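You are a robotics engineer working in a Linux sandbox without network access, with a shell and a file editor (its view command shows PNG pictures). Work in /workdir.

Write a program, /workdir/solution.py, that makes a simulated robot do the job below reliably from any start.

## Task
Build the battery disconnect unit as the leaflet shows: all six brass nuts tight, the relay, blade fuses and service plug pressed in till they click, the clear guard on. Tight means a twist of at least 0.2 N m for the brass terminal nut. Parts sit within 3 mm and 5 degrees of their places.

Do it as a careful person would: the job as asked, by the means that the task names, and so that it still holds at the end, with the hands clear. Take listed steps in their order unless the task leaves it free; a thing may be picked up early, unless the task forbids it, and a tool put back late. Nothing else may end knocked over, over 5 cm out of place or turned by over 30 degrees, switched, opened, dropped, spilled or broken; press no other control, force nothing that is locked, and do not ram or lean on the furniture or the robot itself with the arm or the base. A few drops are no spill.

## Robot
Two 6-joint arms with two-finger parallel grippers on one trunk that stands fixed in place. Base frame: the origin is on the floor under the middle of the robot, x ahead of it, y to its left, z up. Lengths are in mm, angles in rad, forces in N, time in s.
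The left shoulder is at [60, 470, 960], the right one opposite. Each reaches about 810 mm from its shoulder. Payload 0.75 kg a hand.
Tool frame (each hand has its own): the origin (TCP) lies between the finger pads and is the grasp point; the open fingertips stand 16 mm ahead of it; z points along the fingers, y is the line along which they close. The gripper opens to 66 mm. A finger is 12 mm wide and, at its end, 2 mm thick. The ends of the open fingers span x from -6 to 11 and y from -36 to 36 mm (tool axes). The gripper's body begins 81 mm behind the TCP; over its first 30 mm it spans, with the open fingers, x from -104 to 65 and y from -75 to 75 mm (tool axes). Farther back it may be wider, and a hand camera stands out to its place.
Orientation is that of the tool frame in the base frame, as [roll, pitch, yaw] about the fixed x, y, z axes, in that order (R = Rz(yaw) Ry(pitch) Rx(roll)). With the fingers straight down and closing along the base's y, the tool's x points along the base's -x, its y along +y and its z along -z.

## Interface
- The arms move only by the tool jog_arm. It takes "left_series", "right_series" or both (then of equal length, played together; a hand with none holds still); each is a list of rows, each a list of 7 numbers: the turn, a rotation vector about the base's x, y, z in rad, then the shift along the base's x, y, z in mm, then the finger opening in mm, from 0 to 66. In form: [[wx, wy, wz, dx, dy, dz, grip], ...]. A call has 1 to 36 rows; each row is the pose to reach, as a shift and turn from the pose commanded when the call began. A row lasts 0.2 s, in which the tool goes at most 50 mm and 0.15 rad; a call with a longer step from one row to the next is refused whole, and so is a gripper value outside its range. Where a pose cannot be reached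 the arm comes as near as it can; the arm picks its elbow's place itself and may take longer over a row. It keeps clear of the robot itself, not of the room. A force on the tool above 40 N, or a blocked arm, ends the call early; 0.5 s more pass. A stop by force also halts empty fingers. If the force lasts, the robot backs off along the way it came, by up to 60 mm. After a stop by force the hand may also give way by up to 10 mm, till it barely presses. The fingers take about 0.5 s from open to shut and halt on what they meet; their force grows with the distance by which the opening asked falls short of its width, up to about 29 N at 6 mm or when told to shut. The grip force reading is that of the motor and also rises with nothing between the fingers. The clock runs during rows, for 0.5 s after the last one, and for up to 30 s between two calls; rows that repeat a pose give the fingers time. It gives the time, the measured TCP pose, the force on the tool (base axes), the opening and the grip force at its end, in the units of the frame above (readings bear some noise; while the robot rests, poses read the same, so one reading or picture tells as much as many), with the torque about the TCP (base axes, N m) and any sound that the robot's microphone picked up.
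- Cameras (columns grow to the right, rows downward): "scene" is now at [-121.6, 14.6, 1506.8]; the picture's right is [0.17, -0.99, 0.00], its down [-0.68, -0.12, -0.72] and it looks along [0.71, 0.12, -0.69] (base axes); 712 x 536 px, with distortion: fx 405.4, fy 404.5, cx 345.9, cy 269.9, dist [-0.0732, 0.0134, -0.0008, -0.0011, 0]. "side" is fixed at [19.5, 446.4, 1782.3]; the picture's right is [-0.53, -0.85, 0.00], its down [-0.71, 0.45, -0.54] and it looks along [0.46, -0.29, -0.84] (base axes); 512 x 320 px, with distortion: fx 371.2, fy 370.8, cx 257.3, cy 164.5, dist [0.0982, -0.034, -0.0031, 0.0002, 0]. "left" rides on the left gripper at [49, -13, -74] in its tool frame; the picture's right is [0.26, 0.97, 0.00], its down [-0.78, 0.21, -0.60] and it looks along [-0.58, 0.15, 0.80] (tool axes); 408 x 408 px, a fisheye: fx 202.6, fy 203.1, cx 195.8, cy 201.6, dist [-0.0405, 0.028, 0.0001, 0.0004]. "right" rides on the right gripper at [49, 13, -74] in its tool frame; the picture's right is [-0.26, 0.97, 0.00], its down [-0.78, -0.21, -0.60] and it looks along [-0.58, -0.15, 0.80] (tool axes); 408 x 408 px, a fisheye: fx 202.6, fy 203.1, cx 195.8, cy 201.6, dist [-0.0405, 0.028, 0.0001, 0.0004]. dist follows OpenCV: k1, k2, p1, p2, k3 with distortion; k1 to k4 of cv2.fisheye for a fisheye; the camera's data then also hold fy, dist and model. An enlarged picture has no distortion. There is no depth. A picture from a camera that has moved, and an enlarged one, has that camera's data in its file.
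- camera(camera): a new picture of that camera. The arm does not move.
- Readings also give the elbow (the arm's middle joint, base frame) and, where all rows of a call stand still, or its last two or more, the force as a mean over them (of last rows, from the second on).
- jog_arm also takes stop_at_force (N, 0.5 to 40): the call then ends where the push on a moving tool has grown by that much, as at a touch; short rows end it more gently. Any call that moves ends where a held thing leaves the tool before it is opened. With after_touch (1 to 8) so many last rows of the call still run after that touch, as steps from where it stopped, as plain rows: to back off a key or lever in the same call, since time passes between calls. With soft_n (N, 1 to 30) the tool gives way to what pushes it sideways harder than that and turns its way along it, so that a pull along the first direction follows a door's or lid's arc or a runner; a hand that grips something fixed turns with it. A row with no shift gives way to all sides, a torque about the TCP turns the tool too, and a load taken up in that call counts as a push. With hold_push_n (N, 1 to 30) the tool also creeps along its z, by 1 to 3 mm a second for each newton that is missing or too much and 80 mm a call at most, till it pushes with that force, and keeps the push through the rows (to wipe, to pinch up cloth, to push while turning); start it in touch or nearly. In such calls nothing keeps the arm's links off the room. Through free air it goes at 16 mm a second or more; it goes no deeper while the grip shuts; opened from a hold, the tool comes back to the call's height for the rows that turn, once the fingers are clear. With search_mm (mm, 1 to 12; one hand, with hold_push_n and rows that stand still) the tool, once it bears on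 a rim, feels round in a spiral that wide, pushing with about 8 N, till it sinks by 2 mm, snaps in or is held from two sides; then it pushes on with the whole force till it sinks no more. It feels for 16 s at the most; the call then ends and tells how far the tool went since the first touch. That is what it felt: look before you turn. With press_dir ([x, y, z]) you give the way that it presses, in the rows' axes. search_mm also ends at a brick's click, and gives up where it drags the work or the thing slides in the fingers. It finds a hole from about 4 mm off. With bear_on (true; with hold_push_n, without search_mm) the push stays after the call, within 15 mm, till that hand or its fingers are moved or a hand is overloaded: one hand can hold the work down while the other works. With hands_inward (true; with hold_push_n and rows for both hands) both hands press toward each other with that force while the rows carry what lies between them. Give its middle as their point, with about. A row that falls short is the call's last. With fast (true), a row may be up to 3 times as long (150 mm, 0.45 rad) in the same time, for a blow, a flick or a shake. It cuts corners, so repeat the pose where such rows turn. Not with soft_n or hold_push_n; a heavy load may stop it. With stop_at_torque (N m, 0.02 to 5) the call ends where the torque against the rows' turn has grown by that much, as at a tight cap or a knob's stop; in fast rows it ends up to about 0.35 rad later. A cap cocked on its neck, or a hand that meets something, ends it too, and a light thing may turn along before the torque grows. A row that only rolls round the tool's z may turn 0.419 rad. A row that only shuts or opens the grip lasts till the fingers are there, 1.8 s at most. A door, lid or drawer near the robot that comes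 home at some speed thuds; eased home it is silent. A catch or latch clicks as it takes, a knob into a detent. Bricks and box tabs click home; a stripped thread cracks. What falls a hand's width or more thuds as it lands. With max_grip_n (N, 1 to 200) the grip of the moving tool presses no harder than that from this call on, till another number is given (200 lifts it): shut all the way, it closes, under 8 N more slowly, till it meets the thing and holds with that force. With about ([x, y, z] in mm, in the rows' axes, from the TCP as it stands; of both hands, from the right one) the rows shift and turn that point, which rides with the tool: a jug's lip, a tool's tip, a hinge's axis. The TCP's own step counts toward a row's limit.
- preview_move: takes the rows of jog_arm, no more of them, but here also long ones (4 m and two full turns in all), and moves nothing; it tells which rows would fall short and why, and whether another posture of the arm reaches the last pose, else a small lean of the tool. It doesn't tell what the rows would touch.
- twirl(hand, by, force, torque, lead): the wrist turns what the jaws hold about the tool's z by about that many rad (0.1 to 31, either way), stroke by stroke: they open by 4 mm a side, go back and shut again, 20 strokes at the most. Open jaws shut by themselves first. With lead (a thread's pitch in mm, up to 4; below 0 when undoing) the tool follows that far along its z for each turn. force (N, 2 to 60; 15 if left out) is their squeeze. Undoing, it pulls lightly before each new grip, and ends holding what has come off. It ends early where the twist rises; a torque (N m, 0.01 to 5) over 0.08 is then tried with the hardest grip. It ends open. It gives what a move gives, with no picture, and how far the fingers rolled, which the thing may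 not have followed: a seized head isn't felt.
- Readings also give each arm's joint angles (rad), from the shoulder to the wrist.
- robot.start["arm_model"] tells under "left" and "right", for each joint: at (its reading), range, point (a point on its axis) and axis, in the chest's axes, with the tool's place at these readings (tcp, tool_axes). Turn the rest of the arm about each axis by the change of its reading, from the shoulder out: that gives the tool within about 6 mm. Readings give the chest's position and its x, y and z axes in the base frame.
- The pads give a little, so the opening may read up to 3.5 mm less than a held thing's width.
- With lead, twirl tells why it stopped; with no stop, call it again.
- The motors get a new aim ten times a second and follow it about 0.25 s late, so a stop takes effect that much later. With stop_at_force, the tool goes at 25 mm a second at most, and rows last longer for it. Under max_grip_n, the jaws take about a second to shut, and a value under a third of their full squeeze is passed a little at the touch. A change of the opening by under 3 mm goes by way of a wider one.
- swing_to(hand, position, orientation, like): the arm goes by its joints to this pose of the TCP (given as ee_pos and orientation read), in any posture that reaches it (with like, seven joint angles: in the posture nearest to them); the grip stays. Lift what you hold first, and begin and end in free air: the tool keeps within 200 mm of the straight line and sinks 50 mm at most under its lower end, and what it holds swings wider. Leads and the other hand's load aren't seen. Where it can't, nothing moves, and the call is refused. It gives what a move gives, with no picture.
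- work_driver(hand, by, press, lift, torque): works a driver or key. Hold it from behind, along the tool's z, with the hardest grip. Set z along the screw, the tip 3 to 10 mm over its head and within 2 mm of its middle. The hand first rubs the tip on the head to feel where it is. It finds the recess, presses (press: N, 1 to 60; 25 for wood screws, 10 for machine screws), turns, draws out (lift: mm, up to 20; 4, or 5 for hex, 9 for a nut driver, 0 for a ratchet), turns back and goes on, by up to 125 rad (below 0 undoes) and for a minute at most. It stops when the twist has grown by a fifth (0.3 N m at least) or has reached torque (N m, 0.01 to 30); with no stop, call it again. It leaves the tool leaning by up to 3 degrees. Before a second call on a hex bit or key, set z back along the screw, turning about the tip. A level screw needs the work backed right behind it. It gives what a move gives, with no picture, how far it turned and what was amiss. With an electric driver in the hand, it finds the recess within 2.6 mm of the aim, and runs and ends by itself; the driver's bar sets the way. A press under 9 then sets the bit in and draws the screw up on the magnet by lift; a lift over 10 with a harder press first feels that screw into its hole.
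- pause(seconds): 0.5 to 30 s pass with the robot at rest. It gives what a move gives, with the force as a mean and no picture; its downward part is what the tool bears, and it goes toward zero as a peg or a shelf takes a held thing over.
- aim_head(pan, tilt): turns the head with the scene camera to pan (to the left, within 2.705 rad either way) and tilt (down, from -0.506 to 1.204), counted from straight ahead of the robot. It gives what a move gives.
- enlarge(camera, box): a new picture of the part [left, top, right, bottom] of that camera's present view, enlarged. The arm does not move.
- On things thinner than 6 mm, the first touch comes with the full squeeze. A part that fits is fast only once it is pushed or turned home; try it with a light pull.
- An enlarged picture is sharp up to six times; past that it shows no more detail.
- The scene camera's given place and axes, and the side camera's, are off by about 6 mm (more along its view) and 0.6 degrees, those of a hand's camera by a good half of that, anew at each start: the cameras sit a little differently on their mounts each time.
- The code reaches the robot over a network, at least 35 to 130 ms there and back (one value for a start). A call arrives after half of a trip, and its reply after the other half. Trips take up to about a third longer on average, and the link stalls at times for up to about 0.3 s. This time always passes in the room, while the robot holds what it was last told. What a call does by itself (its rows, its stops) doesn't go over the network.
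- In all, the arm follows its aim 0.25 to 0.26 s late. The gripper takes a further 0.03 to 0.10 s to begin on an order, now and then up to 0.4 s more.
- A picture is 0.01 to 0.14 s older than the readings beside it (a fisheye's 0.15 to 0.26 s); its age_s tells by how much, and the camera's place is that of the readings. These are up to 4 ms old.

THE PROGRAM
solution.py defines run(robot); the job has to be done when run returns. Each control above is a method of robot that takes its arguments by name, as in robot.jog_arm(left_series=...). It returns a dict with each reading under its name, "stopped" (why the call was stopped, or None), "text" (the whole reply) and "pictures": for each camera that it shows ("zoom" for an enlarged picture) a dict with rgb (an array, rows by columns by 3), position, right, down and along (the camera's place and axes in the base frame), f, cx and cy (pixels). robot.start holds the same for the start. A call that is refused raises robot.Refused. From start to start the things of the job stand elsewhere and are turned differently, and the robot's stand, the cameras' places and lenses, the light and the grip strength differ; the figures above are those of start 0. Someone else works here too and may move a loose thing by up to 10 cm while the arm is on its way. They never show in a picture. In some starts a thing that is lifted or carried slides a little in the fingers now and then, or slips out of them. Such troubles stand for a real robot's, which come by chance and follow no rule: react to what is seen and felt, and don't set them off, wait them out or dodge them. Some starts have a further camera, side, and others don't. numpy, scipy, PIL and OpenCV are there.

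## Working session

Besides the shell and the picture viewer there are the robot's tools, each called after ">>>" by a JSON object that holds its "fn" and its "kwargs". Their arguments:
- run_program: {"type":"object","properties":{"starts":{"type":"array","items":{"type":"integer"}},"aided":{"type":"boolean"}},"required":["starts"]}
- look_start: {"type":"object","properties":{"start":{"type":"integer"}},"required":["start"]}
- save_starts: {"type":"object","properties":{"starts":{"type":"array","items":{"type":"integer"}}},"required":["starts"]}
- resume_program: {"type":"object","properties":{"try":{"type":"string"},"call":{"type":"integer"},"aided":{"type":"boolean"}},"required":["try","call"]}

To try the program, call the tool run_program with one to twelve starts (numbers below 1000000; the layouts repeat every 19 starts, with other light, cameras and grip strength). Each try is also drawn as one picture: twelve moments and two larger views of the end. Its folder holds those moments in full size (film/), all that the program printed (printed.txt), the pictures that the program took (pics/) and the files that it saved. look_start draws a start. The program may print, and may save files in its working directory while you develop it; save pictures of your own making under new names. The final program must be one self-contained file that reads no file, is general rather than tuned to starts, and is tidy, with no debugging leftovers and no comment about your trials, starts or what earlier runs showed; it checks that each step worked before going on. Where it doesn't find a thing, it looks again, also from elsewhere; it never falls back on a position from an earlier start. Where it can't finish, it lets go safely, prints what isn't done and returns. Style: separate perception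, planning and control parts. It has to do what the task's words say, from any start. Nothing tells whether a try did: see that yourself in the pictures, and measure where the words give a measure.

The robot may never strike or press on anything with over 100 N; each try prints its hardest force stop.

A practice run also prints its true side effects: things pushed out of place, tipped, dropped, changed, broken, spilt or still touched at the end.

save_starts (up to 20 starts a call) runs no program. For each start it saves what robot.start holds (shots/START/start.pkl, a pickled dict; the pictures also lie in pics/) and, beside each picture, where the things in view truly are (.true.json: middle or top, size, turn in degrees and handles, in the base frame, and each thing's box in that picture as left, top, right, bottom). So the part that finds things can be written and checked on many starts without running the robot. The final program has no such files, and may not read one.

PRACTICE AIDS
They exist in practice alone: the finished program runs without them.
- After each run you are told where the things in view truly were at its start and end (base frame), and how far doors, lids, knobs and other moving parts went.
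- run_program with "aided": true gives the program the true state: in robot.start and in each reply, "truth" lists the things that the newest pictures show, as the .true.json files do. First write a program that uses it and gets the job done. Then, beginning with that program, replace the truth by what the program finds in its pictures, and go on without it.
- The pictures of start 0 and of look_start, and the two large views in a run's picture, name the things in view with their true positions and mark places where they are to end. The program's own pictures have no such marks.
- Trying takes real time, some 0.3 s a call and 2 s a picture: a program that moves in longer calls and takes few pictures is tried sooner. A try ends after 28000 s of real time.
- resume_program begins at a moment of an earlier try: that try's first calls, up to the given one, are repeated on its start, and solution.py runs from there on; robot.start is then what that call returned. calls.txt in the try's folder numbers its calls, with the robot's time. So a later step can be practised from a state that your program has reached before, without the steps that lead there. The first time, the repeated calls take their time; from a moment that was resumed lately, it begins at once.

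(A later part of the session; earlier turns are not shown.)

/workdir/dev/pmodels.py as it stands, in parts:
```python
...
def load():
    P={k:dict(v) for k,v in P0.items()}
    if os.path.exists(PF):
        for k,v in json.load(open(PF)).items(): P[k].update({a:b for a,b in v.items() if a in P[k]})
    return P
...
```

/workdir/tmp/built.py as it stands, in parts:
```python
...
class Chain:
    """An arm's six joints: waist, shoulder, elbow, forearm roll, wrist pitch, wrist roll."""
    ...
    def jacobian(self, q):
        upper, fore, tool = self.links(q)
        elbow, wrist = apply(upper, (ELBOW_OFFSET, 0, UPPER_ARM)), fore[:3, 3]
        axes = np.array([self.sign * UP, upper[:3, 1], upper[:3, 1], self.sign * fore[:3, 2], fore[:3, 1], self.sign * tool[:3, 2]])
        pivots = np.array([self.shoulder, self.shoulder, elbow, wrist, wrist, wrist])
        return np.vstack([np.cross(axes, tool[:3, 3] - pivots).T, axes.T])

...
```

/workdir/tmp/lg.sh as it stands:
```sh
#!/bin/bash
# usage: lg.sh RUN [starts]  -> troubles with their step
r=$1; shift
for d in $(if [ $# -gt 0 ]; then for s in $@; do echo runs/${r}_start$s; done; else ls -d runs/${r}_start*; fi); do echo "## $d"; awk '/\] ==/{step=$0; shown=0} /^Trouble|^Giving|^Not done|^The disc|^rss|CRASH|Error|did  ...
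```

```bash
cd /workdir; tmp/lg.sh 033 | cut -c1-150
```

```text
## runs/033_start0
[80 128s c29 f0] == chassis
   the nut is not where it was. [83 134s c31 f1]
      ! 164 jog_arm None stopped in row 5 (right hand): the force on the tool passed its limit at 40 N (the readings are from after t
      ! 168 jog_arm None stopped in row 8 (right hand): the force on the tool passed its limit at 40 N (the readings are from after t
      ! 175 jog_arm None stopped in row 4 (right hand): the force on the tool passed its limit at 40 N (the readings are from after t
      ! 179 jog_arm None stopped in row 6 (right hand): the force on the tool passed its limit at 40 N (the readings are from after t
   the left hand did not get to where it was sent. [283 477s c53 f37]
   the left hand did not get to where it was sent. [313 500s c57 f40]
   the fingers did not close on the resistor. [421 661s c70 f59]
[619 922s c90 f89] == current sensor
   the left hand did not get to where it was sent. [628 938s c91 f91]
[704 1014s c97 f106] == back left nut tight
   the left hand did not get to where it was sent. [761 1122s c98 f107]
[901 1336s c103 f117] == back middle nut tight
   the left hand did not get to where it was sent. [1201 1764s c104 f118]
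[1409 2032s c109 f128] == back right nut tight
   the right hand did not get to where it was sent. [1531 2290s c110 f129]
[1594 2356s c114 f139] == front left nut tight
   the left hand did not get to where it was sent. [1612 2384s c115 f140]
[1953 3073s c126 f167] == relay
   the relay did not go in. [2015 3172s c129 f180]
[2226 3469s c146 f224] == service plug
   The disconnect unit is built.
   rss 599 cpu 148
## runs/033_start1
[170 287s c39 f18] == back contactor
      ! 178 jog_arm None stopped in row 3 (right hand): the force on the tool passed its limit at 40 N (the readings are from after t
      ! 182 jog_arm None stopped in row 8 (right hand): the force on the tool passed its limit at 40 N (the readings are from after t
      ! 186 jog_arm None stopped in row 6 (right hand): the force on the tool passed its limit at 40 N (the readings are from after t
[380 848s c53 f55] == back left nut tight
   the left hand did not get to where it was sent. [488 984s c54 f56]
   the left hand did not get to where it was sent. [511 1014s c56 f59]
   the left hand did not get to where it was sent. [534 1042s c58 f62]
   the left hand did not get to where it was sent. [564 1080s c60 f65]
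   the left hand did not get to where it was sent. [614 1141s c62 f68]
[700 1271s c66 f78] == back middle nut tight
   the right hand did not get to where it was sent. [851 1555s c67 f79]
[1001 1864s c71 f92] == front left nut
   the nut slipped from the left hand. [1009 1881s c72 f94]
[1235 2348s c81 f118] == front right nut tight
   the fingers missed the nut. [1242 2367s c81 f119]
[1544 2822s c100 f171] == service plug
   The disconnect unit is built.
   rss 440 cpu 101
## runs/033_start2
[591 966s c56 f68] == front left nut
   the nut is not where it was. [596 976s c57 f70]
[877 1448s c68 f102] == relay
   the relay did not go in. [919 1528s c70 f111]
   the relay did not go in. [994 1620s c75 f125]
[1052 1679s c80 f136] == resistor
   the fingers did not close on the resistor. [1075 1707s c81 f142]
[1238 1904s c93 f177] == service plug
   The disconnect unit is built.
   rss 399 cpu 95
## runs/033_start3
[74 138s c28 f0] == chassis
      ! 81 jog_arm None stopped in row 12 (right hand): the held thing left the tool; the commanded pose is now the measured one
   Trouble: the nut slipped from the right hand.
[268 426s c57 f41] == current sensor
   the right hand did not get to where it was sent. [276 436s c58 f43]
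   the right hand did not get to where it was sent. [299 455s c61 f47]
[415 662s c67 f63] == back middle nut
   the nut is not where it was. [418 670s c68 f65]
   the nut is not where it was. [436 684s c70 f69]
   the nut is not where it was. [454 698s c73 f73]
   the nut is not where it was. [472 714s c78 f77]
   the nut is not where it was. [490 730s c81 f81]
[661 1062s c89 f97] == back right nut tight
   the back right nut did not get tight. [733 1359s c90 f99]
   the back right nut did not get tight. [820 1672s c94 f103]
   the back right nut did not get tight. [905 1977s c99 f107]
   the back right nut did not get tight. [989 2283s c103 f111]
   the back right nut did not get tight. [1072 2585s c108 f115]
   the back right nut did not get tight. [1154 2889s c113 f119]
   the back right nut did not get tight. [1237 3194s c117 f123]
   the back right nut did not get tight. [1323 3498s c121 f127]
   Giving up: the step failed again and again.
   Not done: back right nut tight, front left nut, front left nut tight, front middle nut, front middle nut tight, front right nut, f
   rss 497 cpu 121
## runs/033_start4
[76 141s c25 f0] == chassis
   the resistor is not where it was. [93 165s c28 f5]
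[294 409s c51 f41] == back left nut
   the left hand did not get to where it was sent. [303 426s c52 f43]
[1155 1849s c90 f152] == service plug
   The disconnect unit is built.
   rss 517 cpu 91
## runs/033_start5
[787 1450s c62 f85] == front middle nut
   the nut is not where it was. [791 1460s c62 f87]
   the nut is not where it was. [809 1476s c65 f91]
   the nut is not where it was. [827 1493s c68 f95]
   the nut is not where it was. [845 1510s c71 f99]
   the nut is not where it was. [863 1527s c75 f103]
[997 1828s c80 f114] == front right nut
   no nut is to be found. [1073 2033s c94 f138]
   no nut is to be found. [1160 2236s c111 f164]
   no nut is to be found. [1247 2439s c127 f190]
   no nut is to be found. [1334 2642s c145 f216]
   no nut is to be found. [1421 2845s c162 f242]
   no nut is to be found. [1508 3051s c182 f268]
   no nut is to be found. [1595 3255s c200 f294]
   no nut is to be found. [1682 3456s c216 f320]
   Giving up: the step failed again and again.
   Not done: front right nut, front right nut tight, barrier plate, relay, resistor, yellow blade fuse, green blade fuse, blue blade 
   rss 468 cpu 216
## runs/033_start6
[197 312s c40 f25] == current sensor
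   the current sensor slipped from the right hand. [210 330s c42 f28]
[334 528s c48 f45] == back middle nut
   the nut is not where it was. [338 539s c49 f47]
   the nut is not where it was. [356 556s c52 f51]
   the nut is not where it was. [374 574s c55 f55]
   the nut is not where it was. [392 591s c57 f59]
   the nut is not where it was. [410 609s c60 f63]
[835 1442s c75 f98] == front right nut
   no nut is to be found. [902 1607s c89 f122]
   no nut is to be found. [980 1768s c107 f148]
   no nut is to be found. [1058 1928s c124 f174]
   no nut is to be found. [1136 2088s c140 f200]
   no nut is to be found. [1214 2249s c157 f226]
   no nut is to be found. [1292 2410s c174 f252]
   no nut is to be found. [1370 2571s c192 f278]
   no nut is to be found. [1448 2732s c209 f304]
   Giving up: the step failed again and again.
   Not done: front right nut, front right nut tight, barrier plate, relay, resistor, yellow blade fuse, green blade fuse, blue blade 
   rss 523 cpu 209
## runs/033_start7
[75 127s c26 f0] == chassis
   the nut is not where it was. [78 132s c27 f1]
[714 1242s c70 f92] == front middle nut tight
      ! 766 jog_arm None stopped in row 18 (left hand): the force on the tool passed its limit at 40 N (the readings are from after t
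[1101 1870s c93 f154] == service plug
   The disconnect unit is built.
   rss 467 cpu 95
## runs/033_start8
[233 407s c44 f32] == back contactor
      ! 241 jog_arm None stopped in row 6 (right hand): the force on the tool passed its limit at 40 N (the readings are from after t
      ! 245 jog_arm None stopped in row 7 (right hand): the force on the tool passed its limit at 40 N (the readings are from after t
      ! 249 jog_arm None stopped in row 9 (right hand): the force on the tool passed its limit at 40 N (the readings are from after t
      ! 253 jog_arm None stopped in row 3 (right hand): the force on the tool passed its limit at 40 N (the readings are from after t
      ! 258 jog_arm None stopped in row 3 (right hand): the force on the tool passed its limit at 40 N (the readings are from after t
      ! 262 jog_arm None stopped in row 8 (right hand): the force on the tool passed its limit at 40 N (the readings are from after t
      ! 266 jog_arm None stopped in row 4 (right hand): the force on the tool passed its limit at 40 N (the readings are from after t
      ! 270 jog_arm None stopped in row 4 (right hand): the force on the tool passed its limit at 40 N (the readings are from after t
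      ! 274 jog_arm None stopped in row 8 (right hand): the force on the tool passed its limit at 40 N (the readings are from after t
   the right arm was stopped: stopped in row 8 (right hand): the force on the tool passed its [277 465s c46 f35]
   the right hand did not get to where it was sent. [278 467s c46 f35]
   the right hand did not get to where it was sent. [279 469s c46 f35]
      ! 280 jog_arm None stopped in row 2 (right hand): the force on the tool passed its limit at 40 N (the readings are from after t
   the right hand did not get to where it was sent. [282 473s c46 f35]
      ! 283 jog_arm None stopped in row 2 (right hand): the force on the tool passed its limit at 40 N (the readings are from after t
      ! 288 jog_arm None stopped in row 2 (right hand): the force on the tool passed its limit at 40 N (the readings are from after t
      ! 292 jog_arm None stopped in row 7 (right hand): the force on the tool passed its limit at 40 N (the readings are from after t
      ! 296 jog_arm None stopped in row 4 (right hand): the force on the tool passed its limit at 40 N (the readings are from after t
      ! 300 jog_arm None stopped in row 3 (right hand): the force on the tool passed its limit at 40 N (the readings are from after t
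      ! 383 jog_arm None stopped in row 6 (right hand): the force on the tool passed its limit at 40 N (the readings are from after t
      ! 387 jog_arm None stopped in row 9 (right hand): the force on the tool passed its limit at 40 N (the readings are from after t
      ! 394 jog_arm None stopped in row 3 (right hand): the force on the tool passed its limit at 40 N (the readings are from after t
      ! 398 jog_arm None stopped in row 8 (right hand): the force on the tool passed its limit at 40 N (the readings are from after t
      ! 402 jog_arm None stopped in row 21 (right hand): the force on the tool passed its limit at 40 N (the readings are from after 
      ! 406 jog_arm None stopped in row 4 (right hand): the force on the tool passed its limit at 40 N (the readings are from after t
      ! 410 jog_arm None stopped in row 8 (right hand): the force on the tool passed its limit at 40 N (the readings are from after t
   the right arm was stopped: stopped in row 35 (right hand): the force on the tool passed it [413 1008s c52 f43]
   the right hand did not get to where it was sent. [414 1009s c52 f43]
      ! 415 jog_arm None stopped in row 2 (right hand): the force on the tool passed its limit at 40 N (the readings are from after t
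[578 1204s c65 f80] == back left nut tight
   the left hand did not get to where it was sent. [655 1331s c66 f81]
[778 1518s c69 f91] == back middle nut tight
   the right hand did not get to where it was sent. [837 1615s c70 f92]
   the right hand did not get to where it was sent. [864 1645s c72 f95]
   the right hand did not get to where it was sent. [885 1666s c74 f98]
   the right hand did not get to where it was sent. [917 1706s c76 f101]
   the right hand did not get to where it was sent. [955 1753s c78 f104]
   the right hand did not get to where it was sent. [982 1784s c80 f107]
   the right hand did not get to where it was sent. [1026 1843s c82 f110]
   the right hand did not get to where it was sent. [1059 1882s c83 f113]
   Giving up: the step failed again and again.
   Not done: back middle nut tight, back right nut, back right nut tight, front left nut, front left nut tight, front middle nut, fro
   rss 440 cpu 83
## runs/033_start9
[81 135s c28 f0] == chassis
   the nut is not where it was. [100 166s c31 f5]
[803 1347s c72 f88] == back right nut tight
   the right hand did not get to where it was sent. [899 1562s c73 f89]
[982 1672s c78 f99] == front left nut tight
   the left hand did not get to where it was sent. [1022 1739s c78 f100]
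[1178 2064s c84 f112] == front right nut
      ! 1209 jog_arm None stopped in row 5 (right hand): the held thing left the tool; the commanded pose is now the measured one
   Trouble: the nut slipped from the right hand.
   the nut is not where it was. [1238 2137s c94 f124]
   the nut is not where it was. [1265 2156s c98 f128]
   the nut is not where it was. [1293 2182s c106 f133]
   the nut is not where it was. [1319 2202s c112 f137]
   the nut is not where it was. [1345 2222s c117 f141]
   the nut is not where it was. [1371 2242s c123 f145]
   no nut is to be found. [1471 2439s c143 f171]
   Giving up: the step failed again and again.
   Not done: front right nut, front right nut tight, barrier plate, relay, resistor, yellow blade fuse, green blade fuse, blue blade 
   rss 928 cpu 143
```

```bash
cd /workdir
cat tmp/cat.py; ./py tmp/cat.py 1 runs/033_start3/f065* runs/033_start5/f087* runs/033_start6/f047* runs/033_start9/f124* ; ls runs/033_start3/f06[4-9]* runs/033_start9/f12[0-8]*
```

```text
# stack debugging pictures: cat.py WIDTH files...
import sys,cv2,numpy as np
W=int(sys.argv[1]); rows=[[]]; x=0
for f in sys.argv[2:]:
    im=cv2.imread(f)
    if im.shape[1]>W: im=cv2.resize(im,(W,im.shape[0]*W//im.shape[1]),interpolation=cv2.INTER_AREA)
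    if x+im.shape[1]>W: rows.append([]); x=0
    rows[-1].append(im); x+=im.shape[1]
out=[]
for r in rows:
    h=max(i.shape[0] for i in r); a=np.zeros((h,W,3),np.uint8); x=0
    for i in r: a[:i.shape[0],x:x+i.shape[1]]=i; x+=i.shape[1]
    out.append(a)
cv2.imwrite('/workdir/tmp/a.png',np.vstack(out))
runs/033_start3/f064_chassis.jpg
runs/033_start3/f065_inspect.jpg
runs/033_start3/f066_chassis.jpg
runs/033_start3/f067_stock.jpg
runs/033_start3/f068_chassis.jpg
runs/033_start3/f069_inspect.jpg
runs/033_start9/f120_chassis.jpg
runs/033_start9/f121_stock.jpg
runs/033_start9/f122_chassis.jpg
runs/033_start9/f123_inspect.jpg
runs/033_start9/f124_inspect.jpg
runs/033_start9/f125_chassis.jpg
runs/033_start9/f126_stock.jpg
runs/033_start9/f127_chassis.jpg
runs/033_start9/f128_inspect.jpg
```

View /workdir/tmp/a.png

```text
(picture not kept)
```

```bash
cd /workdir && ./py tmp/cat.py 1400 runs/033_start3/f065* runs/033_start5/f087* runs/033_start6/f047* runs/033_start9/f124* runs/033_start0/f001* runs/033_start7/f001*
```

```text
(no output)
```

View /workdir/tmp/a.png

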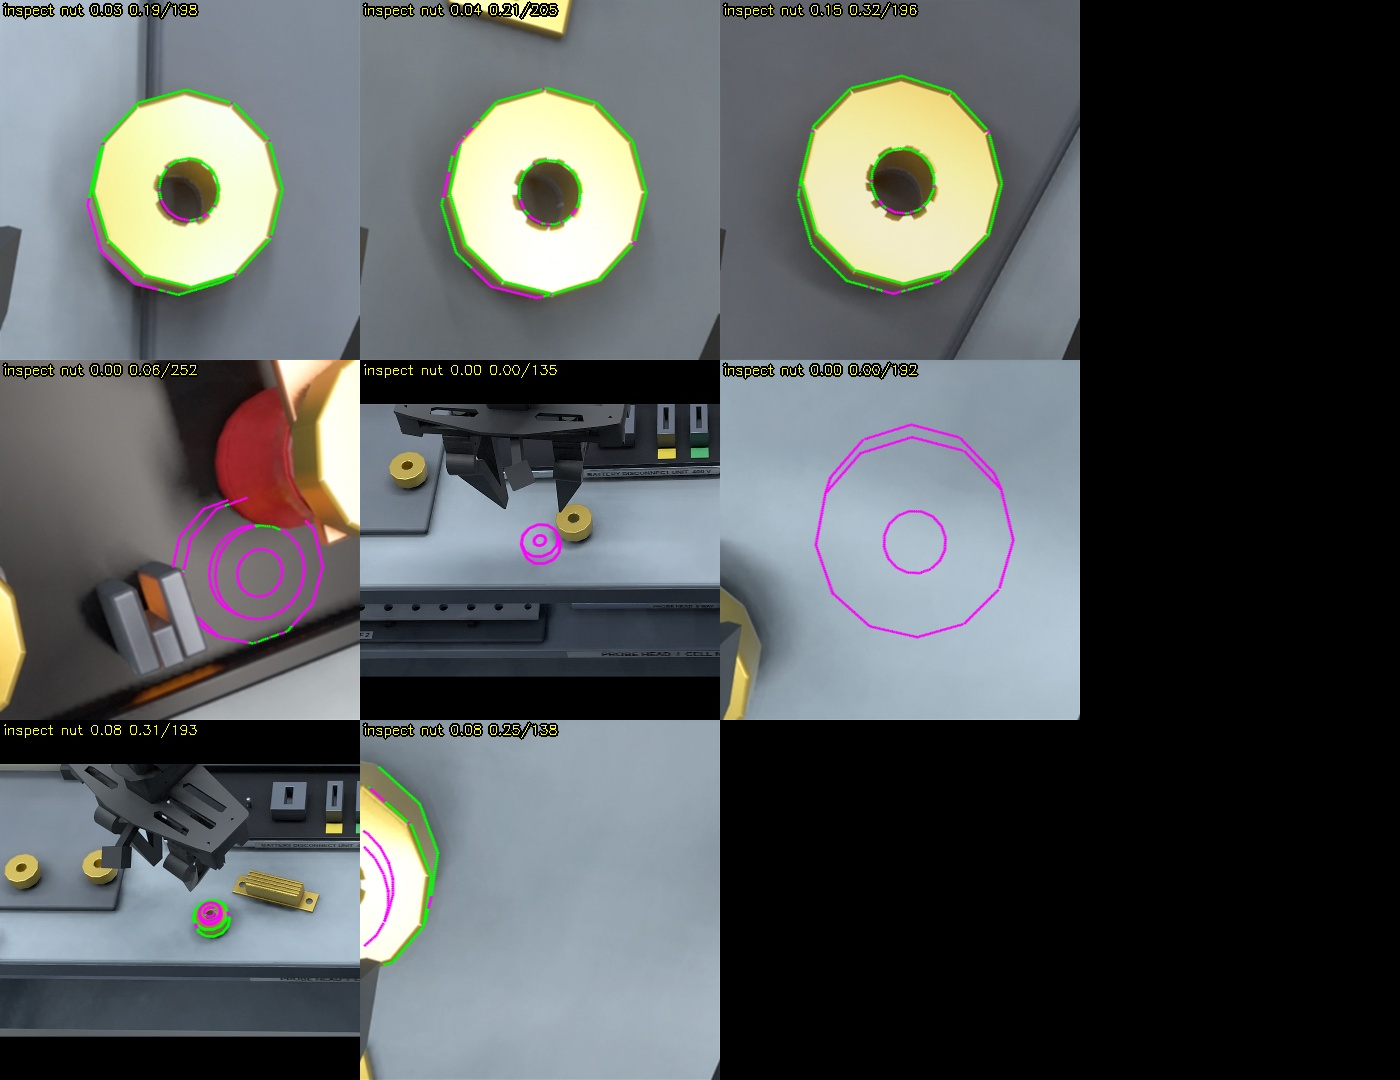

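```bash
cd /workdir && for k in "held q" "left q" "chassis q"; do echo "$k"; grep -h "$k" runs/033_start*/printed.txt | awk '{print int($3*20)/20}' | sort -n | uniq -c | tr '\n' ' '; echo; done; grep -n "held q 0.[0-2]\|left q 0.[0-2]" runs/033_start*/printed.txt | cut -c10-110; grep -n -B3 -A1 "did not get to" runs/033_start8/printed.txt | tail -32 | cut -c1-330
```

```text
held q
      3 0.35      18 0.4      48 0.45      87 0.5     128 0.55      93 0.6      26 0.65      13 0.7       6 0.75      12 0.8 
left q
      1 0.3       2 0.35      14 0.4      24 0.45      67 0.5      84 0.55      69 0.6      37 0.65       6 0.7       3 0.75       6 0.8 
chassis q
      7 0.5     114 0.55     172 0.6       1 0.65 
282:Trouble: the right hand did not get to where it was sent.
283-[885 1666s c74 f98] trouble
--
287-   left q 0.65 [-0.11  0.27  0.62  0.14  0.12  3.35]
288-[903 1683s c76 f101] strokes right 9 tilt 45 [ 0.13 -0.26  5.73]
289-   miss settle _stroke [ 0.34  1.63  3.99  0.32 -0.06 -0.04] q [ 0.64  1.05  0.81  0.73  0.79 -1.18] dq [ 1.1  -1.94 -7.16  0.81  3.14  5.17] way [-1. -1.  1.  1. -1. -1.] F [26.6 19.6 -8.2]
290:Trouble: the right hand did not get to where it was sent.
291-[917 1706s c76 f101] trouble
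--
297-[935 1723s c78 f104] strokes right 9 tilt 45 [ 0.01 -0.37  4.63]
298-   miss glide screw [-1.03  1.96  3.12  0.12  0.42 -0.11] q [ 0.64  1.05  0.82  0.73  0.78 -1.19] dq [ 2.66 -0.45 -9.34 -3.6   8.64 15.88] way [ 1.  1. -1. -1.  1.  1.] F [-22.3 -15.3   4.3]
299-   miss settle _stroke [ 0.57  1.87  6.34  0.35 -0.19  0.01] q [ 0.64  1.05  0.82  0.73  0.78 -1.18] dq [ 1.28 -5.02 -8.79 -1.59  5.33  7.09] way [ 1. -1.  1. -1. -1.  1.] F [26.1 17.4 -8. ]
300:Trouble: the right hand did not get to where it was sent.
301-[955 1753s c78 f104] trouble
--
306-   left q 0.66 [ 0.33  0.11 -0.74 -0.03 -0.08  1.35]
307-[973 1770s c80 f107] strokes right 9 tilt 45 [ 0.34 -0.26  3.89]
308-   miss settle _stroke [-0.33  0.83  4.71  0.07 -0.15 -0.17] q [ 0.64  1.06  0.8   0.73  0.79 -1.18] dq [ 2.15 -9.74  3.96 -4.32 -1.24  7.77] way [-1. -1.  1.  1. -1. -1.] F [27.3 19.8 -8. ]
309:Trouble: the right hand did not get to where it was sent.
310-[982 1784s c80 f107] trouble
--
316-   miss glide screw [-1.68  1.14  2.61  0.15  0.53  0.01] q [ 0.64  1.05  0.81  0.73  0.78 -1.19] dq [ 1.41 -2.85 -2.67  1.29  9.07  9.51] way [ 1.  1. -1. -1.  1.  1.] F [-22.2 -16.5   4.5]
317-   miss settle _stroke [ 0.03  0.42  3.27  0.45 -0.12  0.09] q [ 0.64  1.06  0.8   0.72  0.79 -1.17] dq [-0.96 -6.    4.63  9.89 -1.04 -8.44] way [-1. -1.  1.  1. -1.  1.] F [16.9 13.4 -7.7]
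318-   miss settle _stroke [-1.46 -0.85 -5.38 -0.11  0.61 -0.18] q [ 0.64  1.05  0.8   0.72  0.79 -1.18] dq [-0.35  4.3   8.41  6.35 -3.15 -1.39] way [-1. -1. -1.  1.  1.  1.] F [-4.5 -2.9 -5.8]
319:Trouble: the right hand did not get to where it was sent.
320-[1026 1843s c82 f110] trouble
--
325-[1044 1859s c83 f113] strokes right 9 tilt 45 [ 0.05 -0.54  3.07]
326-   miss glide screw [-0.28  1.8   3.23  0.12  0.58 -0.35] q [ 0.64  1.05  0.82  0.74  0.78 -1.2 ] dq [  1.95   1.45 -13.82  -6.1   10.27  23.31] way [ 1.  1. -1. -1.  1.  1.] F [-22.1 -15.5   3.3]
327-   miss settle _stroke [ 0.63  1.61  4.79  0.18 -0.17  0.13] q [ 0.64  1.05  0.82  0.74  0.78 -1.19] dq [  1.05  -1.13 -12.69  -4.76   7.94   7.61] way [ 1. -1.  1.  1. -1.  1.] F [10.3  6.1 -7.4]
328:Trouble: the right hand did not get to where it was sent.
329-[1059 1882s c83 f113] trouble
```

```bash
cd /workdir && cat src/b_kinematics.py | sed -n 7,128p; cat tmp/w1.py
```

```text
SIDES = ("left", "right")
UPPER_ARM, ELBOW_OFFSET, FOREARM, WRIST_TO_TOOL = 300.0, 59.55, 300.0, 199.75
JOINT_RANGE = np.array([[-3.05, 3.05], [-1.81, 1.2217], [0.035, 3.1], [-3.05, 3.05], [-1.83, 2.199], [-3.054, 3.054]])


class Chain:
    """An arm's six joints: waist, shoulder, elbow, forearm roll, wrist pitch, wrist roll."""

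    def __init__(self, side):
        self.sign = 1 if side == "right" else -1
        self.shoulder = np.array([60.0, -470.0 * self.sign, 960.0])

    def links(self, q):
        """The poses of the upper arm (at the shoulder), the forearm (at the wrist) and the tool."""
        upper = rot_z(self.sign * q[0]) @ rot_y(q[1])
        fore = upper @ rot_y(q[2]) @ rot_z(self.sign * q[3])
        tool = fore @ rot_y(q[4]) @ rot_z(self.sign * q[5])
        wrist = self.shoulder + upper @ (ELBOW_OFFSET, 0, UPPER_ARM) + FOREARM * fore[:, 2]
        return make_pose(upper, self.shoulder), make_pose(fore, wrist), make_pose(tool, wrist + WRIST_TO_TOOL * tool[:, 2])

    def pose(self, q):
        return self.links(q)[2]

    def jacobian(self, q):
        upper, fore, tool = self.links(q)
        elbow, wrist = apply(upper, (ELBOW_OFFSET, 0, UPPER_ARM)), fore[:3, 3]
        axes = np.array([self.sign * UP, upper[:3, 1], upper[:3, 1], self.sign * fore[:3, 2], fore[:3, 1], self.sign * tool[:3, 2]])
        pivots = np.array([self.shoulder, self.shoulder, elbow, wrist, wrist, wrist])
        return np.vstack([np.cross(axes, tool[:3, 3] - pivots).T, axes.T])

    def solve(self, poses):
        """The joint angles (elbow up, wrist bent forward) for one pose or an array of poses."""
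        R = poses[..., :3, :3]
        x, y, z = np.moveaxis(poses[..., :3, 3] - WRIST_TO_TOOL * R[..., 2] - self.shoulder, -1, 0)
        waist, out = np.arctan2(y, x), np.hypot(x, y)
        upper, kink = math.hypot(UPPER_ARM, ELBOW_OFFSET), math.atan2(ELBOW_OFFSET, UPPER_ARM)
        reach = np.clip(np.hypot(out, z), 50.0, upper + FOREARM)
        bend = np.arccos(np.clip((reach ** 2 - upper ** 2 - FOREARM ** 2) / (2 * upper * FOREARM), -1, 1))
        shoulder = np.arctan2(out, z) - np.arctan2(FOREARM * np.sin(bend), upper + FOREARM * np.cos(bend)) - kink
        slope = (shoulder + bend + kink)[..., None]
        outward = np.cos(waist)[..., None] * R[..., 0, :] + np.sin(waist)[..., None] * R[..., 1, :]
        across = np.cos(waist)[..., None] * R[..., 1, :] - np.sin(waist)[..., None] * R[..., 0, :]
        under = np.cos(slope) * outward - np.sin(slope) * R[..., 2, :]
        along = np.sin(slope) * outward + np.cos(slope) * R[..., 2, :]
        return np.stack([self.sign * waist, shoulder, bend + kink, self.sign * np.arctan2(across[..., 2], under[..., 2]),
                         np.arccos(np.clip(along[..., 2], -1, 1)), self.sign * np.arctan2(along[..., 1], -along[..., 0])], -1)


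def joint_slack(q):
    """How far (rad) postures are from the joints' limits, a stretched elbow and a straight wrist; below 0 they are of no use."""
    low = np.array([-2.0, -1.2, 0.55, -2.2, 0.22, JOINT_RANGE[5, 0] + 0.03])
    high = np.array([2.0, JOINT_RANGE[1, 1], 2.7, 2.2, JOINT_RANGE[4, 1] - 0.04, JOINT_RANGE[5, 1] - 0.03])
    return np.minimum(q - low, high - q).min(-1)


def tool_axes(tilt, heading, yaw):
    """A tool that points down, its x along yaw, then is tilted so that the fingers point toward heading."""
    return rot_exp(tilt * np.array([math.sin(heading), -math.cos(heading), 0])) @ rot_z(yaw) @ rot_x(math.pi)


class Calibration:
    """What the readings of one arm leave out: offsets of its joints, of its foot and of its camera on the hand."""

    SPREAD = np.r_[np.array([1.2, 0.6, 0.5, 2.5, 1.5, 3.0]) * DEG, [8.0] * 3, [0.7 * DEG] * 3, [2.0] * 3, [0.3 * DEG] * 3]
    SCATTER = np.r_[[0.3] * 3, [0.07 * DEG] * 3]

    def __init__(self, chain, camera):
        """camera: the camera's stated pose in the tool frame."""
        self.chain, self.camera = chain, camera
        self.offsets = np.zeros(18)
        self.covariance = np.diag(self.SPREAD ** 2)
        self.sightings = []

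    def foot(self, offsets=None):
        step = (self.offsets if offsets is None else offsets)[6:12]
        return nudge(shift(*self.chain.shoulder), step) @ shift(*-self.chain.shoulder)

    def links(self, q):
        foot = self.foot()
        return [foot @ link for link in self.chain.links(q + self.offsets[:6])]

    def pose(self, q):
        """Where the tool truly is at the joint readings q."""
        return self.links(q)[2]

    def solve(self, poses):
        """The joint readings at which the tool truly is at these poses."""
        return self.chain.solve(inverse(self.foot()) @ poses) - self.offsets[:6]

    def mount(self):
        """The camera's true pose in the tool frame."""
        return nudge(self.camera, self.offsets[12:])

    def _eye(self, q, offsets):
        return self.foot(offsets) @ self.chain.pose(q + offsets[:6]) @ nudge(self.camera, offsets[12:])

    def _slopes(self, q):
        eye = self._eye(q, self.offsets)
        steps = np.diag(self.SPREAD * 1e-3)
        return eye, np.array([difference(self._eye(q, self.offsets + step), eye) for step in steps]).T / np.diag(steps)

    def doubt(self, q):
        """The covariance of the camera's pose at the joint readings q."""
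        J = self._slopes(q)[1]
        return J @ self.covariance @ J.T + np.diag(self.SCATTER ** 2)

    def learn(self, q, eye, covariance):
        """Takes in that the camera was seen to be at the pose eye. Sightings that disagree with the rest count little."""
        self.sightings.append((q, eye, np.linalg.inv(covariance + np.diag(self.SCATTER ** 2))))
        for doubting in (False, False, True, True, True):
            H = np.diag(1 / self.SPREAD ** 2)
            b = -H @ self.offsets
            for angles, seen, weight in self.sightings:
                expected, J = self._slopes(angles)
                miss = difference(seen, expected)
                weight = weight / (1 + doubting * (miss @ weight @ miss) / 15)
                H, b = H + J.T @ weight @ J, b + J.T @ weight @ miss
            self.covariance = np.linalg.inv(H)
            self.offsets = self.offsets + self.covariance @ b

    def misses(self):
        return np.array([difference(seen, self._eye(q, self.offsets)) for q, seen, _ in self.sightings])
from rig import *
L=[e for f in sys.argv[1:] for e in pickle.load(open(f,'rb'))]
ch={s:Chain(s) for s in SIDES}
for e in L:
    if e['stop']: continue
    c=ch[e['side']]; J=c.jacobian(e['q']); r=e['target']-e['q']; g=J.T@np.r_[0,0,1,0,0,0]/Arm.STIFFNESS
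    d=J@r
    print(e['call'],e['side'][0],'%-10s'%e['held'],'%-22s'%' '.join(e['who'][:2]),'q',e['q'][1:3],'way',e['way'][1:3],'cmd-q',(1e3*(e['command']-e['q']))[1:5].round(0),'r',(1e3*r)[1:5].round(0),'dz %.1f  w %.1f'%(d[2],d[2]/(J@g)[2]),'Fz %.1f'%e['force'][2])
```

```bash
cd /workdir && cat > tmp/w2.py <<'E'
from rig import *
ch={s:Chain(s) for s in SIDES}
L=[]
for f in sorted(glob.glob('runs/033_start*/log.pkl')):
    for e in pickle.load(open(f,'rb')):
        if not e['stop']: e['s']=int(f.split('start')[1].split('/')[0]); L.append(e)
import collections
print(collections.Counter(' '.join(e['who'][:2]) for e in L).most_common(14))
def stats(name,sel):
    E=[e for e in L if sel(e)]
    if len(E)<3: return
    d=np.array([ch[e['side']].jacobian(e['q'])@(e['target']-e['q']) for e in E]); r=1e3*np.array([e['target']-e['q'] for e in E]); w=np.array([e['way'] for e in E])
    print('%-26s n%4d dz %5.1f+-%.1f  xy %.1f | r mean'%(name,len(E),d[:,2].mean(),d[:,2].std(),np.sqrt((d[:,:2]**2).sum(1).mean())),r.mean(0).round(1),'sd',r.std(0).round(1),'r*way',(r*w).mean(0).round(1))
for who in ('glide travel','glide take','glide back_off','glide aim','glide screw','settle take','settle _stroke','_stroke screw'):
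    for lo,hi in ((0,1.0),(1.0,1.3),(1.3,3)):
        stats(who+' %.1f'%lo,lambda e:' '.join(e['who'][:2])==who and not e['held'] and lo<e['q'][2]<hi)
for k in PARTS: stats(k.name,lambda e:e['held']==k.name and e['who'][0]=='glide')
for s in range(10):
    for side in SIDES: stats(f'{s} {side}',lambda e:e['s']==s and e['side']==side and not e['held'] and e['who'][0]=='glide')
E
./py tmp/w2.py
```

```text
[('glide travel', 1558), ('_stroke screw', 776), ('settle _stroke', 684), ('glide back_off', 589), ('enter seat', 257), ('settle take', 251), ('glide take', 216), ('glide aim', 162), ('glide screw', 78), ('glide set_down', 74), ('glide clear_view', 20), ('glide tow', 20), ('glide seat', 18), ('settle tow', 14)]
glide travel 0.0           n  54 dz   0.6+-1.5  xy 1.8 | r mean [ 0.4 -3.1  4.6  3.4 -0.6 -1.4] sd [1.8 5.4 9.4 5.1 5.9 5.4] r*way [ 0.4 -3.2 -4.9  2.2 -0.7  2.8]
glide travel 1.0           n 254 dz   0.2+-1.4  xy 1.6 | r mean [ 0.6 -0.2  0.4  0.  -0.6  0.1] sd [2.1 4.4 8.1 5.4 6.5 5.8] r*way [ 1.  -0.3 -0.6  2.5  0.4  2.6]
glide travel 1.3           n1026 dz  -0.3+-1.5  xy 1.5 | r mean [-0.6  0.9  0.9  1.   0.3 -0.9] sd [4.1 4.5 5.2 6.7 5.1 8.2] r*way [ 1.6 -1.6  0.4  2.   0.9  2.9]
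glide take 0.0             n  11 dz   0.4+-0.7  xy 1.3 | r mean [-0.3  0.5 -1.8  0.3  1.3 -0.1] sd [1.3 4.3 8.4 6.5 5.5 6.6] r*way [-0.1  0.5 -1.3  1.1  1.6  0.4]
glide take 1.0             n  55 dz   0.1+-1.1  xy 1.3 | r mean [ 0.2 -0.5  1.1  0.7 -0.7  0.1] sd [1.7 4.7 7.2 6.5 5.1 6.7] r*way [ 0.6 -1.  -1.1  1.7  1.   0.2]
glide take 1.3             n 150 dz   0.1+-1.1  xy 1.5 | r mean [-0.1 -0.3  1.3  1.9 -0.6 -2.3] sd [2.6 3.3 4.2 5.5 4.4 5.5] r*way [ 0.8 -0.4  0.2  3.2  0.6  1.7]
glide back_off 0.0         n  44 dz   1.4+-3.0  xy 1.3 | r mean [ 0.  -2.8  1.2  1.3  1.3  2.1] sd [1.3 4.8 7.5 3.4 5.2 5.2] r*way [ 0.1  2.8 -0.1  0.   1.3 -2.2]
glide back_off 1.0         n 109 dz   0.7+-1.5  xy 1.2 | r mean [-0.3 -1.2 -0.  -0.3  1.2  0.5] sd [1.7 4.8 6.7 3.5 4.9 4.3] r*way [ 0.1  1.2  1.4 -0.4  1.8 -0.4]
glide back_off 1.3         n 219 dz   0.7+-1.6  xy 1.1 | r mean [ 0.  -1.8  0.7 -0.2  1.   0.7] sd [1.8 4.1 4.8 5.6 4.9 6.8] r*way [ 0.3  1.8 -0.2  0.8  1.   1.1]
glide screw 0.0            n  42 dz   1.0+-2.0  xy 1.5 | r mean [-0.1 -2.   0.8  2.2  0.6  2. ] sd [1.9 5.6 9.6 4.7 6.6 6.1] r*way [ 0.3 -2.  -0.   3.   2.   2.5]
glide screw 1.0            n  29 dz  -0.3+-1.8  xy 1.5 | r mean [ 0.1  1.2 -0.7 -1.   0.3  0.3] sd [1.7 5.4 8.9 3.4 5.8 4. ] r*way [-0.4  1.2 -0.6  1.7 -0.3  1.4]
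glide screw 1.3            n   7 dz  -0.8+-0.8  xy 1.1 | r mean [-0.6  1.4  0.4  1.2 -1.5 -2. ] sd [1.7 1.7 5.1 2.4 4.6 3.6] r*way [ 0.7  1.4  0.4  1.3  1.5 -0. ]
settle take 0.0            n  13 dz   0.1+-0.9  xy 1.3 | r mean [-0.2 -1.5  3.5 -1.3  0.3  1.7] sd [1.2 3.9 9.3 6.3 7.1 6.1] r*way [0.8 1.4 2.3 3.5 1.3 2.7]
settle take 1.0            n  68 dz   1.6+-2.5  xy 1.6 | r mean [-0.1 -3.8  2.   0.2  0.9  0.5] sd [1.7 6.9 9.1 5.9 5.2 6.9] r*way [0.9 5.5 3.7 3.3 1.1 3.2]
settle take 1.3            n 170 dz   0.2+-2.3  xy 2.3 | r mean [ 0.4 -1.   2.3  1.   0.3 -1.1] sd [4.3 5.5 4.5 5.8 5.3 6.4] r*way [2.5 2.7 2.1 3.7 2.  3.5]
settle _stroke 0.0         n 333 dz   0.7+-2.2  xy 1.8 | r mean [-0.4 -2.7  3.8  4.  -1.4 -0.2] sd [ 2.3  5.6 10.8  5.3  7.4  7.4] r*way [1.  3.2 6.4 4.9 3.2 4.6]
settle _stroke 1.0         n 307 dz   1.0+-2.2  xy 1.7 | r mean [ 0.6 -2.   1.  -1.  -0.3  2.2] sd [2.1 5.4 8.6 4.1 5.6 5.1] r*way [1.3 3.5 3.3 2.1 0.7 3. ]
settle _stroke 1.3         n  44 dz  -0.9+-1.3  xy 1.6 | r mean [ 0.   1.   1.5  0.9 -0.4 -0.2] sd [1.9 2.8 6.4 2.2 4.6 2.9] r*way [1.1 0.6 2.8 1.5 0.7 0.7]
_stroke screw 0.0          n 404 dz   0.3+-1.2  xy 1.2 | r mean [-0.6  0.2 -0.7  2.6  2.2 -1.1] sd [ 1.8  5.3 10.1  5.   6.9  5.8] r*way [ 0.8 -0.1  0.3  3.3  1.9  2.4]
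_stroke screw 1.0          n 349 dz   0.6+-1.4  xy 1.0 | r mean [ 0.6 -0.2 -1.5 -1.5  1.8  2.4] sd [1.8 3.8 5.5 4.1 4.4 5.7] r*way [ 1.3 -1.6 -2.   2.3 -0.7  4.7]
_stroke screw 1.3          n  23 dz  -0.4+-1.1  xy 1.3 | r mean [-0.5  1.2 -0.7  1.3  1.2  0.6] sd [1.8 1.7 6.  2.3 4.7 4.6] r*way [ 0.  -1.1 -0.6 -0.  -1.1  2.7]
contactor                  n  97 dz   1.0+-5.2  xy 1.9 | r mean [ 0.3 -3.4  4.2  1.5  0.4  0.9] sd [1.6 8.7 5.2 5.5 4.6 4.8] r*way [-0.1  4.6 -1.3  1.2  0.3  0.7]
current sensor             n  46 dz   1.4+-2.1  xy 1.6 | r mean [ 0.3 -2.2  0.   0.8  1.5  0.1] sd [1.6 4.6 6.1 5.3 5.7 5.2] r*way [ 0.4  1.6 -0.2  2.1  1.2  1.9]
main fuse                  n  57 dz   2.6+-2.3  xy 1.5 | r mean [ 0.2 -4.9  0.9 -0.4 -0.9  2.3] sd [1.7 5.4 6.2 6.2 4.8 7.6] r*way [ 0.4  1.6 -0.3  2.   1.2 -0.1]
nut                        n 224 dz   0.3+-3.2  xy 16.4 | r mean [-1.4 -1.4  1.7 -1.3  0.6  6.5] sd [19.8  9.1 24.1 21.5  7.5 82.8] r*way [1.5 0.9 1.  2.9 0.9 7.7]
barrier plate              n  27 dz   1.3+-1.8  xy 1.6 | r mean [-0.9 -3.5  2.8  2.4  3.8 -4.9] sd [2.  5.6 7.3 5.  6.1 5.5] r*way [0.7 1.5 0.6 1.6 3.9 0.9]
relay                      n  63 dz   0.3+-1.5  xy 1.1 | r mean [-0.1 -0.4  0.3  1.   0.1 -0.1] sd [1.6 3.  4.5 4.6 3.7 4.7] r*way [-0.   1.4 -0.4  2.3  0.9  1.9]
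resistor                   n  54 dz  -0.2+-1.8  xy 1.5 | r mean [-0.1 -0.4  2.2 -1.4 -2.5  1.2] sd [1.5 4.7 5.4 3.7 5.9 5. ] r*way [ 0.4  1.3 -0.6  1.7  2.9  1.5]
yellow blade fuse          n  27 dz   0.0+-0.8  xy 0.9 | r mean [-0.4  0.   0.6  2.1  0.6 -1. ] sd [2.1 2.7 3.2 5.3 4.2 6.3] r*way [0.7 0.9 0.6 1.6 1.6 1.7]
green blade fuse           n  28 dz   0.1+-1.3  xy 1.3 | r mean [-0.3 -0.2  0.6 -1.6 -0.3  2.6] sd [1.7 3.6 5.1 5.1 4.9 6.5] r*way [ 0.   0.6 -0.7  0.6  0.6  0.3]
blue blade fuse            n  33 dz   0.2+-1.0  xy 1.1 | r mean [-0.4  0.6 -0.6  2.5  1.2 -0.8] sd [1.7 2.5 4.2 5.5 4.3 6. ] r*way [ 0.4  0.6 -0.7  1.9  1.2  0.5]
guard                      n  15 dz  -0.9+-2.1  xy 1.8 | r mean [-0.9 -1.   5.4  5.6  0.7 -4.5] sd [1.2 4.4 6.5 4.  5.4 5.1] r*way [-0.2  1.2  0.5  2.6 -0.5  1.6]
service plug               n  24 dz   0.1+-1.1  xy 0.8 | r mean [-0.3 -0.4  0.2  0.4 -0.8 -0.6] sd [1.7 3.2 4.2 2.7 4.4 3.7] r*way [ 0.4  1.3  1.1 -0.2  1.7 -0.2]
0 left                     n 128 dz   1.1+-2.3  xy 2.0 | r mean [-1.7 -3.8  3.6 -0.3  0.5 -1.2] sd [4.4 6.1 7.3 4.7 5.7 6.9] r*way [ 2.   0.3 -0.3  1.7  0.4  3. ]
0 right                    n  86 dz   0.1+-1.6  xy 1.5 | r mean [-0.8  0.7 -0.5  0.7  1.5 -0.6] sd [2.3 4.2 6.8 5.6 4.9 6.2] r*way [ 1.  -0.3 -0.8  2.4  0.9  1.4]
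1 left                     n  94 dz   0.3+-1.7  xy 1.6 | r mean [-0.7  0.4 -0.5  2.6  0.4 -1.1] sd [3.2 5.9 6.5 7.  6.  7. ] r*way [ 0.  -1.9 -0.7  3.4  0.8  3. ]
1 right                    n  78 dz  -0.1+-1.5  xy 1.8 | r mean [-0.3 -1.1  3.4  1.1 -0.5 -0.5] sd [3.3 4.7 7.7 5.3 4.  5.4] r*way [ 0.7 -1.9 -0.4  1.5  1.   1. ]
2 left                     n  56 dz   0.0+-0.8  xy 1.1 | r mean [-0.   0.1  0.1  0.3  1.6 -0.7] sd [2.5 2.4 3.5 3.6 3.9 5. ] r*way [0.8 0.1 0.8 1.3 1.2 2.4]
2 right                    n  94 dz   0.0+-1.1  xy 0.9 | r mean [-0.4 -0.5  1.5  0.4 -0.3 -0.7] sd [1.8 3.2 4.5 4.6 4.7 4.4] r*way [0.6 1.2 0.8 2.2 1.  0.7]
3 left                     n  40 dz  -0.0+-0.9  xy 0.8 | r mean [-0.2  0.1  1.   1.6  0.4 -1.2] sd [1.8 3.1 3.3 5.5 3.2 6. ] r*way [ 0.4 -0.7 -0.5  1.6  0.3  1.8]
3 right                    n 100 dz  -0.2+-1.0  xy 1.0 | r mean [-0.   1.3 -1.   0.6  1.4 -0.7] sd [2.2 2.9 4.1 3.4 3.9 4.2] r*way [0.5 0.  1.8 0.  0.9 0.6]
4 left                     n  62 dz   0.6+-1.1  xy 1.5 | r mean [-1.7 -0.8  0.5  0.7  1.3 -3.5] sd [3.2 4.6 5.8 4.9 4.7 7.1] r*way [ 1.  -0.2 -1.2  2.   0.6  2.6]
4 right                    n  81 dz  -0.0+-0.9  xy 1.3 | r mean [ 0.2 -0.4  2.1 -0.4 -0.4  0.8] sd [2.5 3.6 3.8 4.2 3.4 4.6] r*way [ 1.4 -1.   0.5  1.7  1.3  2.7]
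5 left                     n 205 dz  -0.8+-1.5  xy 1.3 | r mean [-1.4  2.   2.2  3.3 -2.9 -4.1] sd [4.1 4.7 5.4 8.3 6.3 9.2] r*way [ 1.8 -3.   1.   1.6  1.4  2.5]
5 right                    n 214 dz  -0.5+-1.2  xy 1.6 | r mean [ 1.2  0.8  0.9 -0.6 -0.7  1.3] sd [2.9 3.5 5.7 6.3 4.5 7.6] r*way [0.5 1.  1.9 1.9 0.8 2.2]
6 left                     n 183 dz  -0.5+-1.2  xy 1.6 | r mean [-0.4 -0.2  3.2  0.9 -1.2 -1. ] sd [3.4 4.3 5.1 4.6 4.4 5.9] r*way [ 2.  -2.4 -0.5  2.3  1.8  2.5]
6 right                    n 161 dz   0.9+-1.2  xy 1.3 | r mean [ 0.4  0.1 -2.4  2.2  3.  -0.9] sd [2.6 3.5 4.7 5.1 4.6 5.8] r*way [ 0.9 -0.8 -0.7  1.7  0.8  2.6]
7 left                     n  84 dz  -0.2+-0.8  xy 1.0 | r mean [ 0.3  0.3  0.6 -0.4 -0.1  0.7] sd [2.3 3.2 4.4 4.8 4.8 5.8] r*way [ 0.4  1.6  0.8  1.7 -0.3  2.1]
7 right                    n  63 dz   0.1+-0.9  xy 1.1 | r mean [-0.3 -0.7  2.1 -0.  -0.4  0.3] sd [2.  3.2 4.2 5.4 3.8 5.6] r*way [ 1.2 -0.8  0.3  3.   0.7  1.9]
8 left                     n  46 dz   1.0+-1.9  xy 1.9 | r mean [ 0.7 -1.3 -0.5 -1.5  1.4  3.2] sd [4.3 4.5 5.8 5.4 5.2 8.3] r*way [ 1.2 -0.9  0.6  1.2  0.9  2.3]
8 right                    n  84 dz   1.6+-2.5  xy 1.6 | r mean [ 0.  -1.4 -2.3  1.3  3.2  2.8] sd [2.8 5.2 7.7 6.3 5.3 8.3] r*way [ 0.3  0.8 -2.5  1.2  1.7  0.2]
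9 left                     n  88 dz  -0.0+-1.6  xy 2.0 | r mean [ 0.9  0.5 -0.9 -1.   2.2  1.3] sd [ 3.9  6.5  8.4 10.3  7.1 12.1] r*way [ 1.4 -0.3 -0.4  1.8 -1.3  3.6]
9 right                    n  93 dz  -0.3+-1.5  xy 1.7 | r mean [-0.8  0.8  1.   0.5 -0.2 -0.1] sd [3.1 4.9 7.8 4.8 5.6 5.7] r*way [ 0.7 -2.3 -2.1  1.7  0.7  1.7]
```

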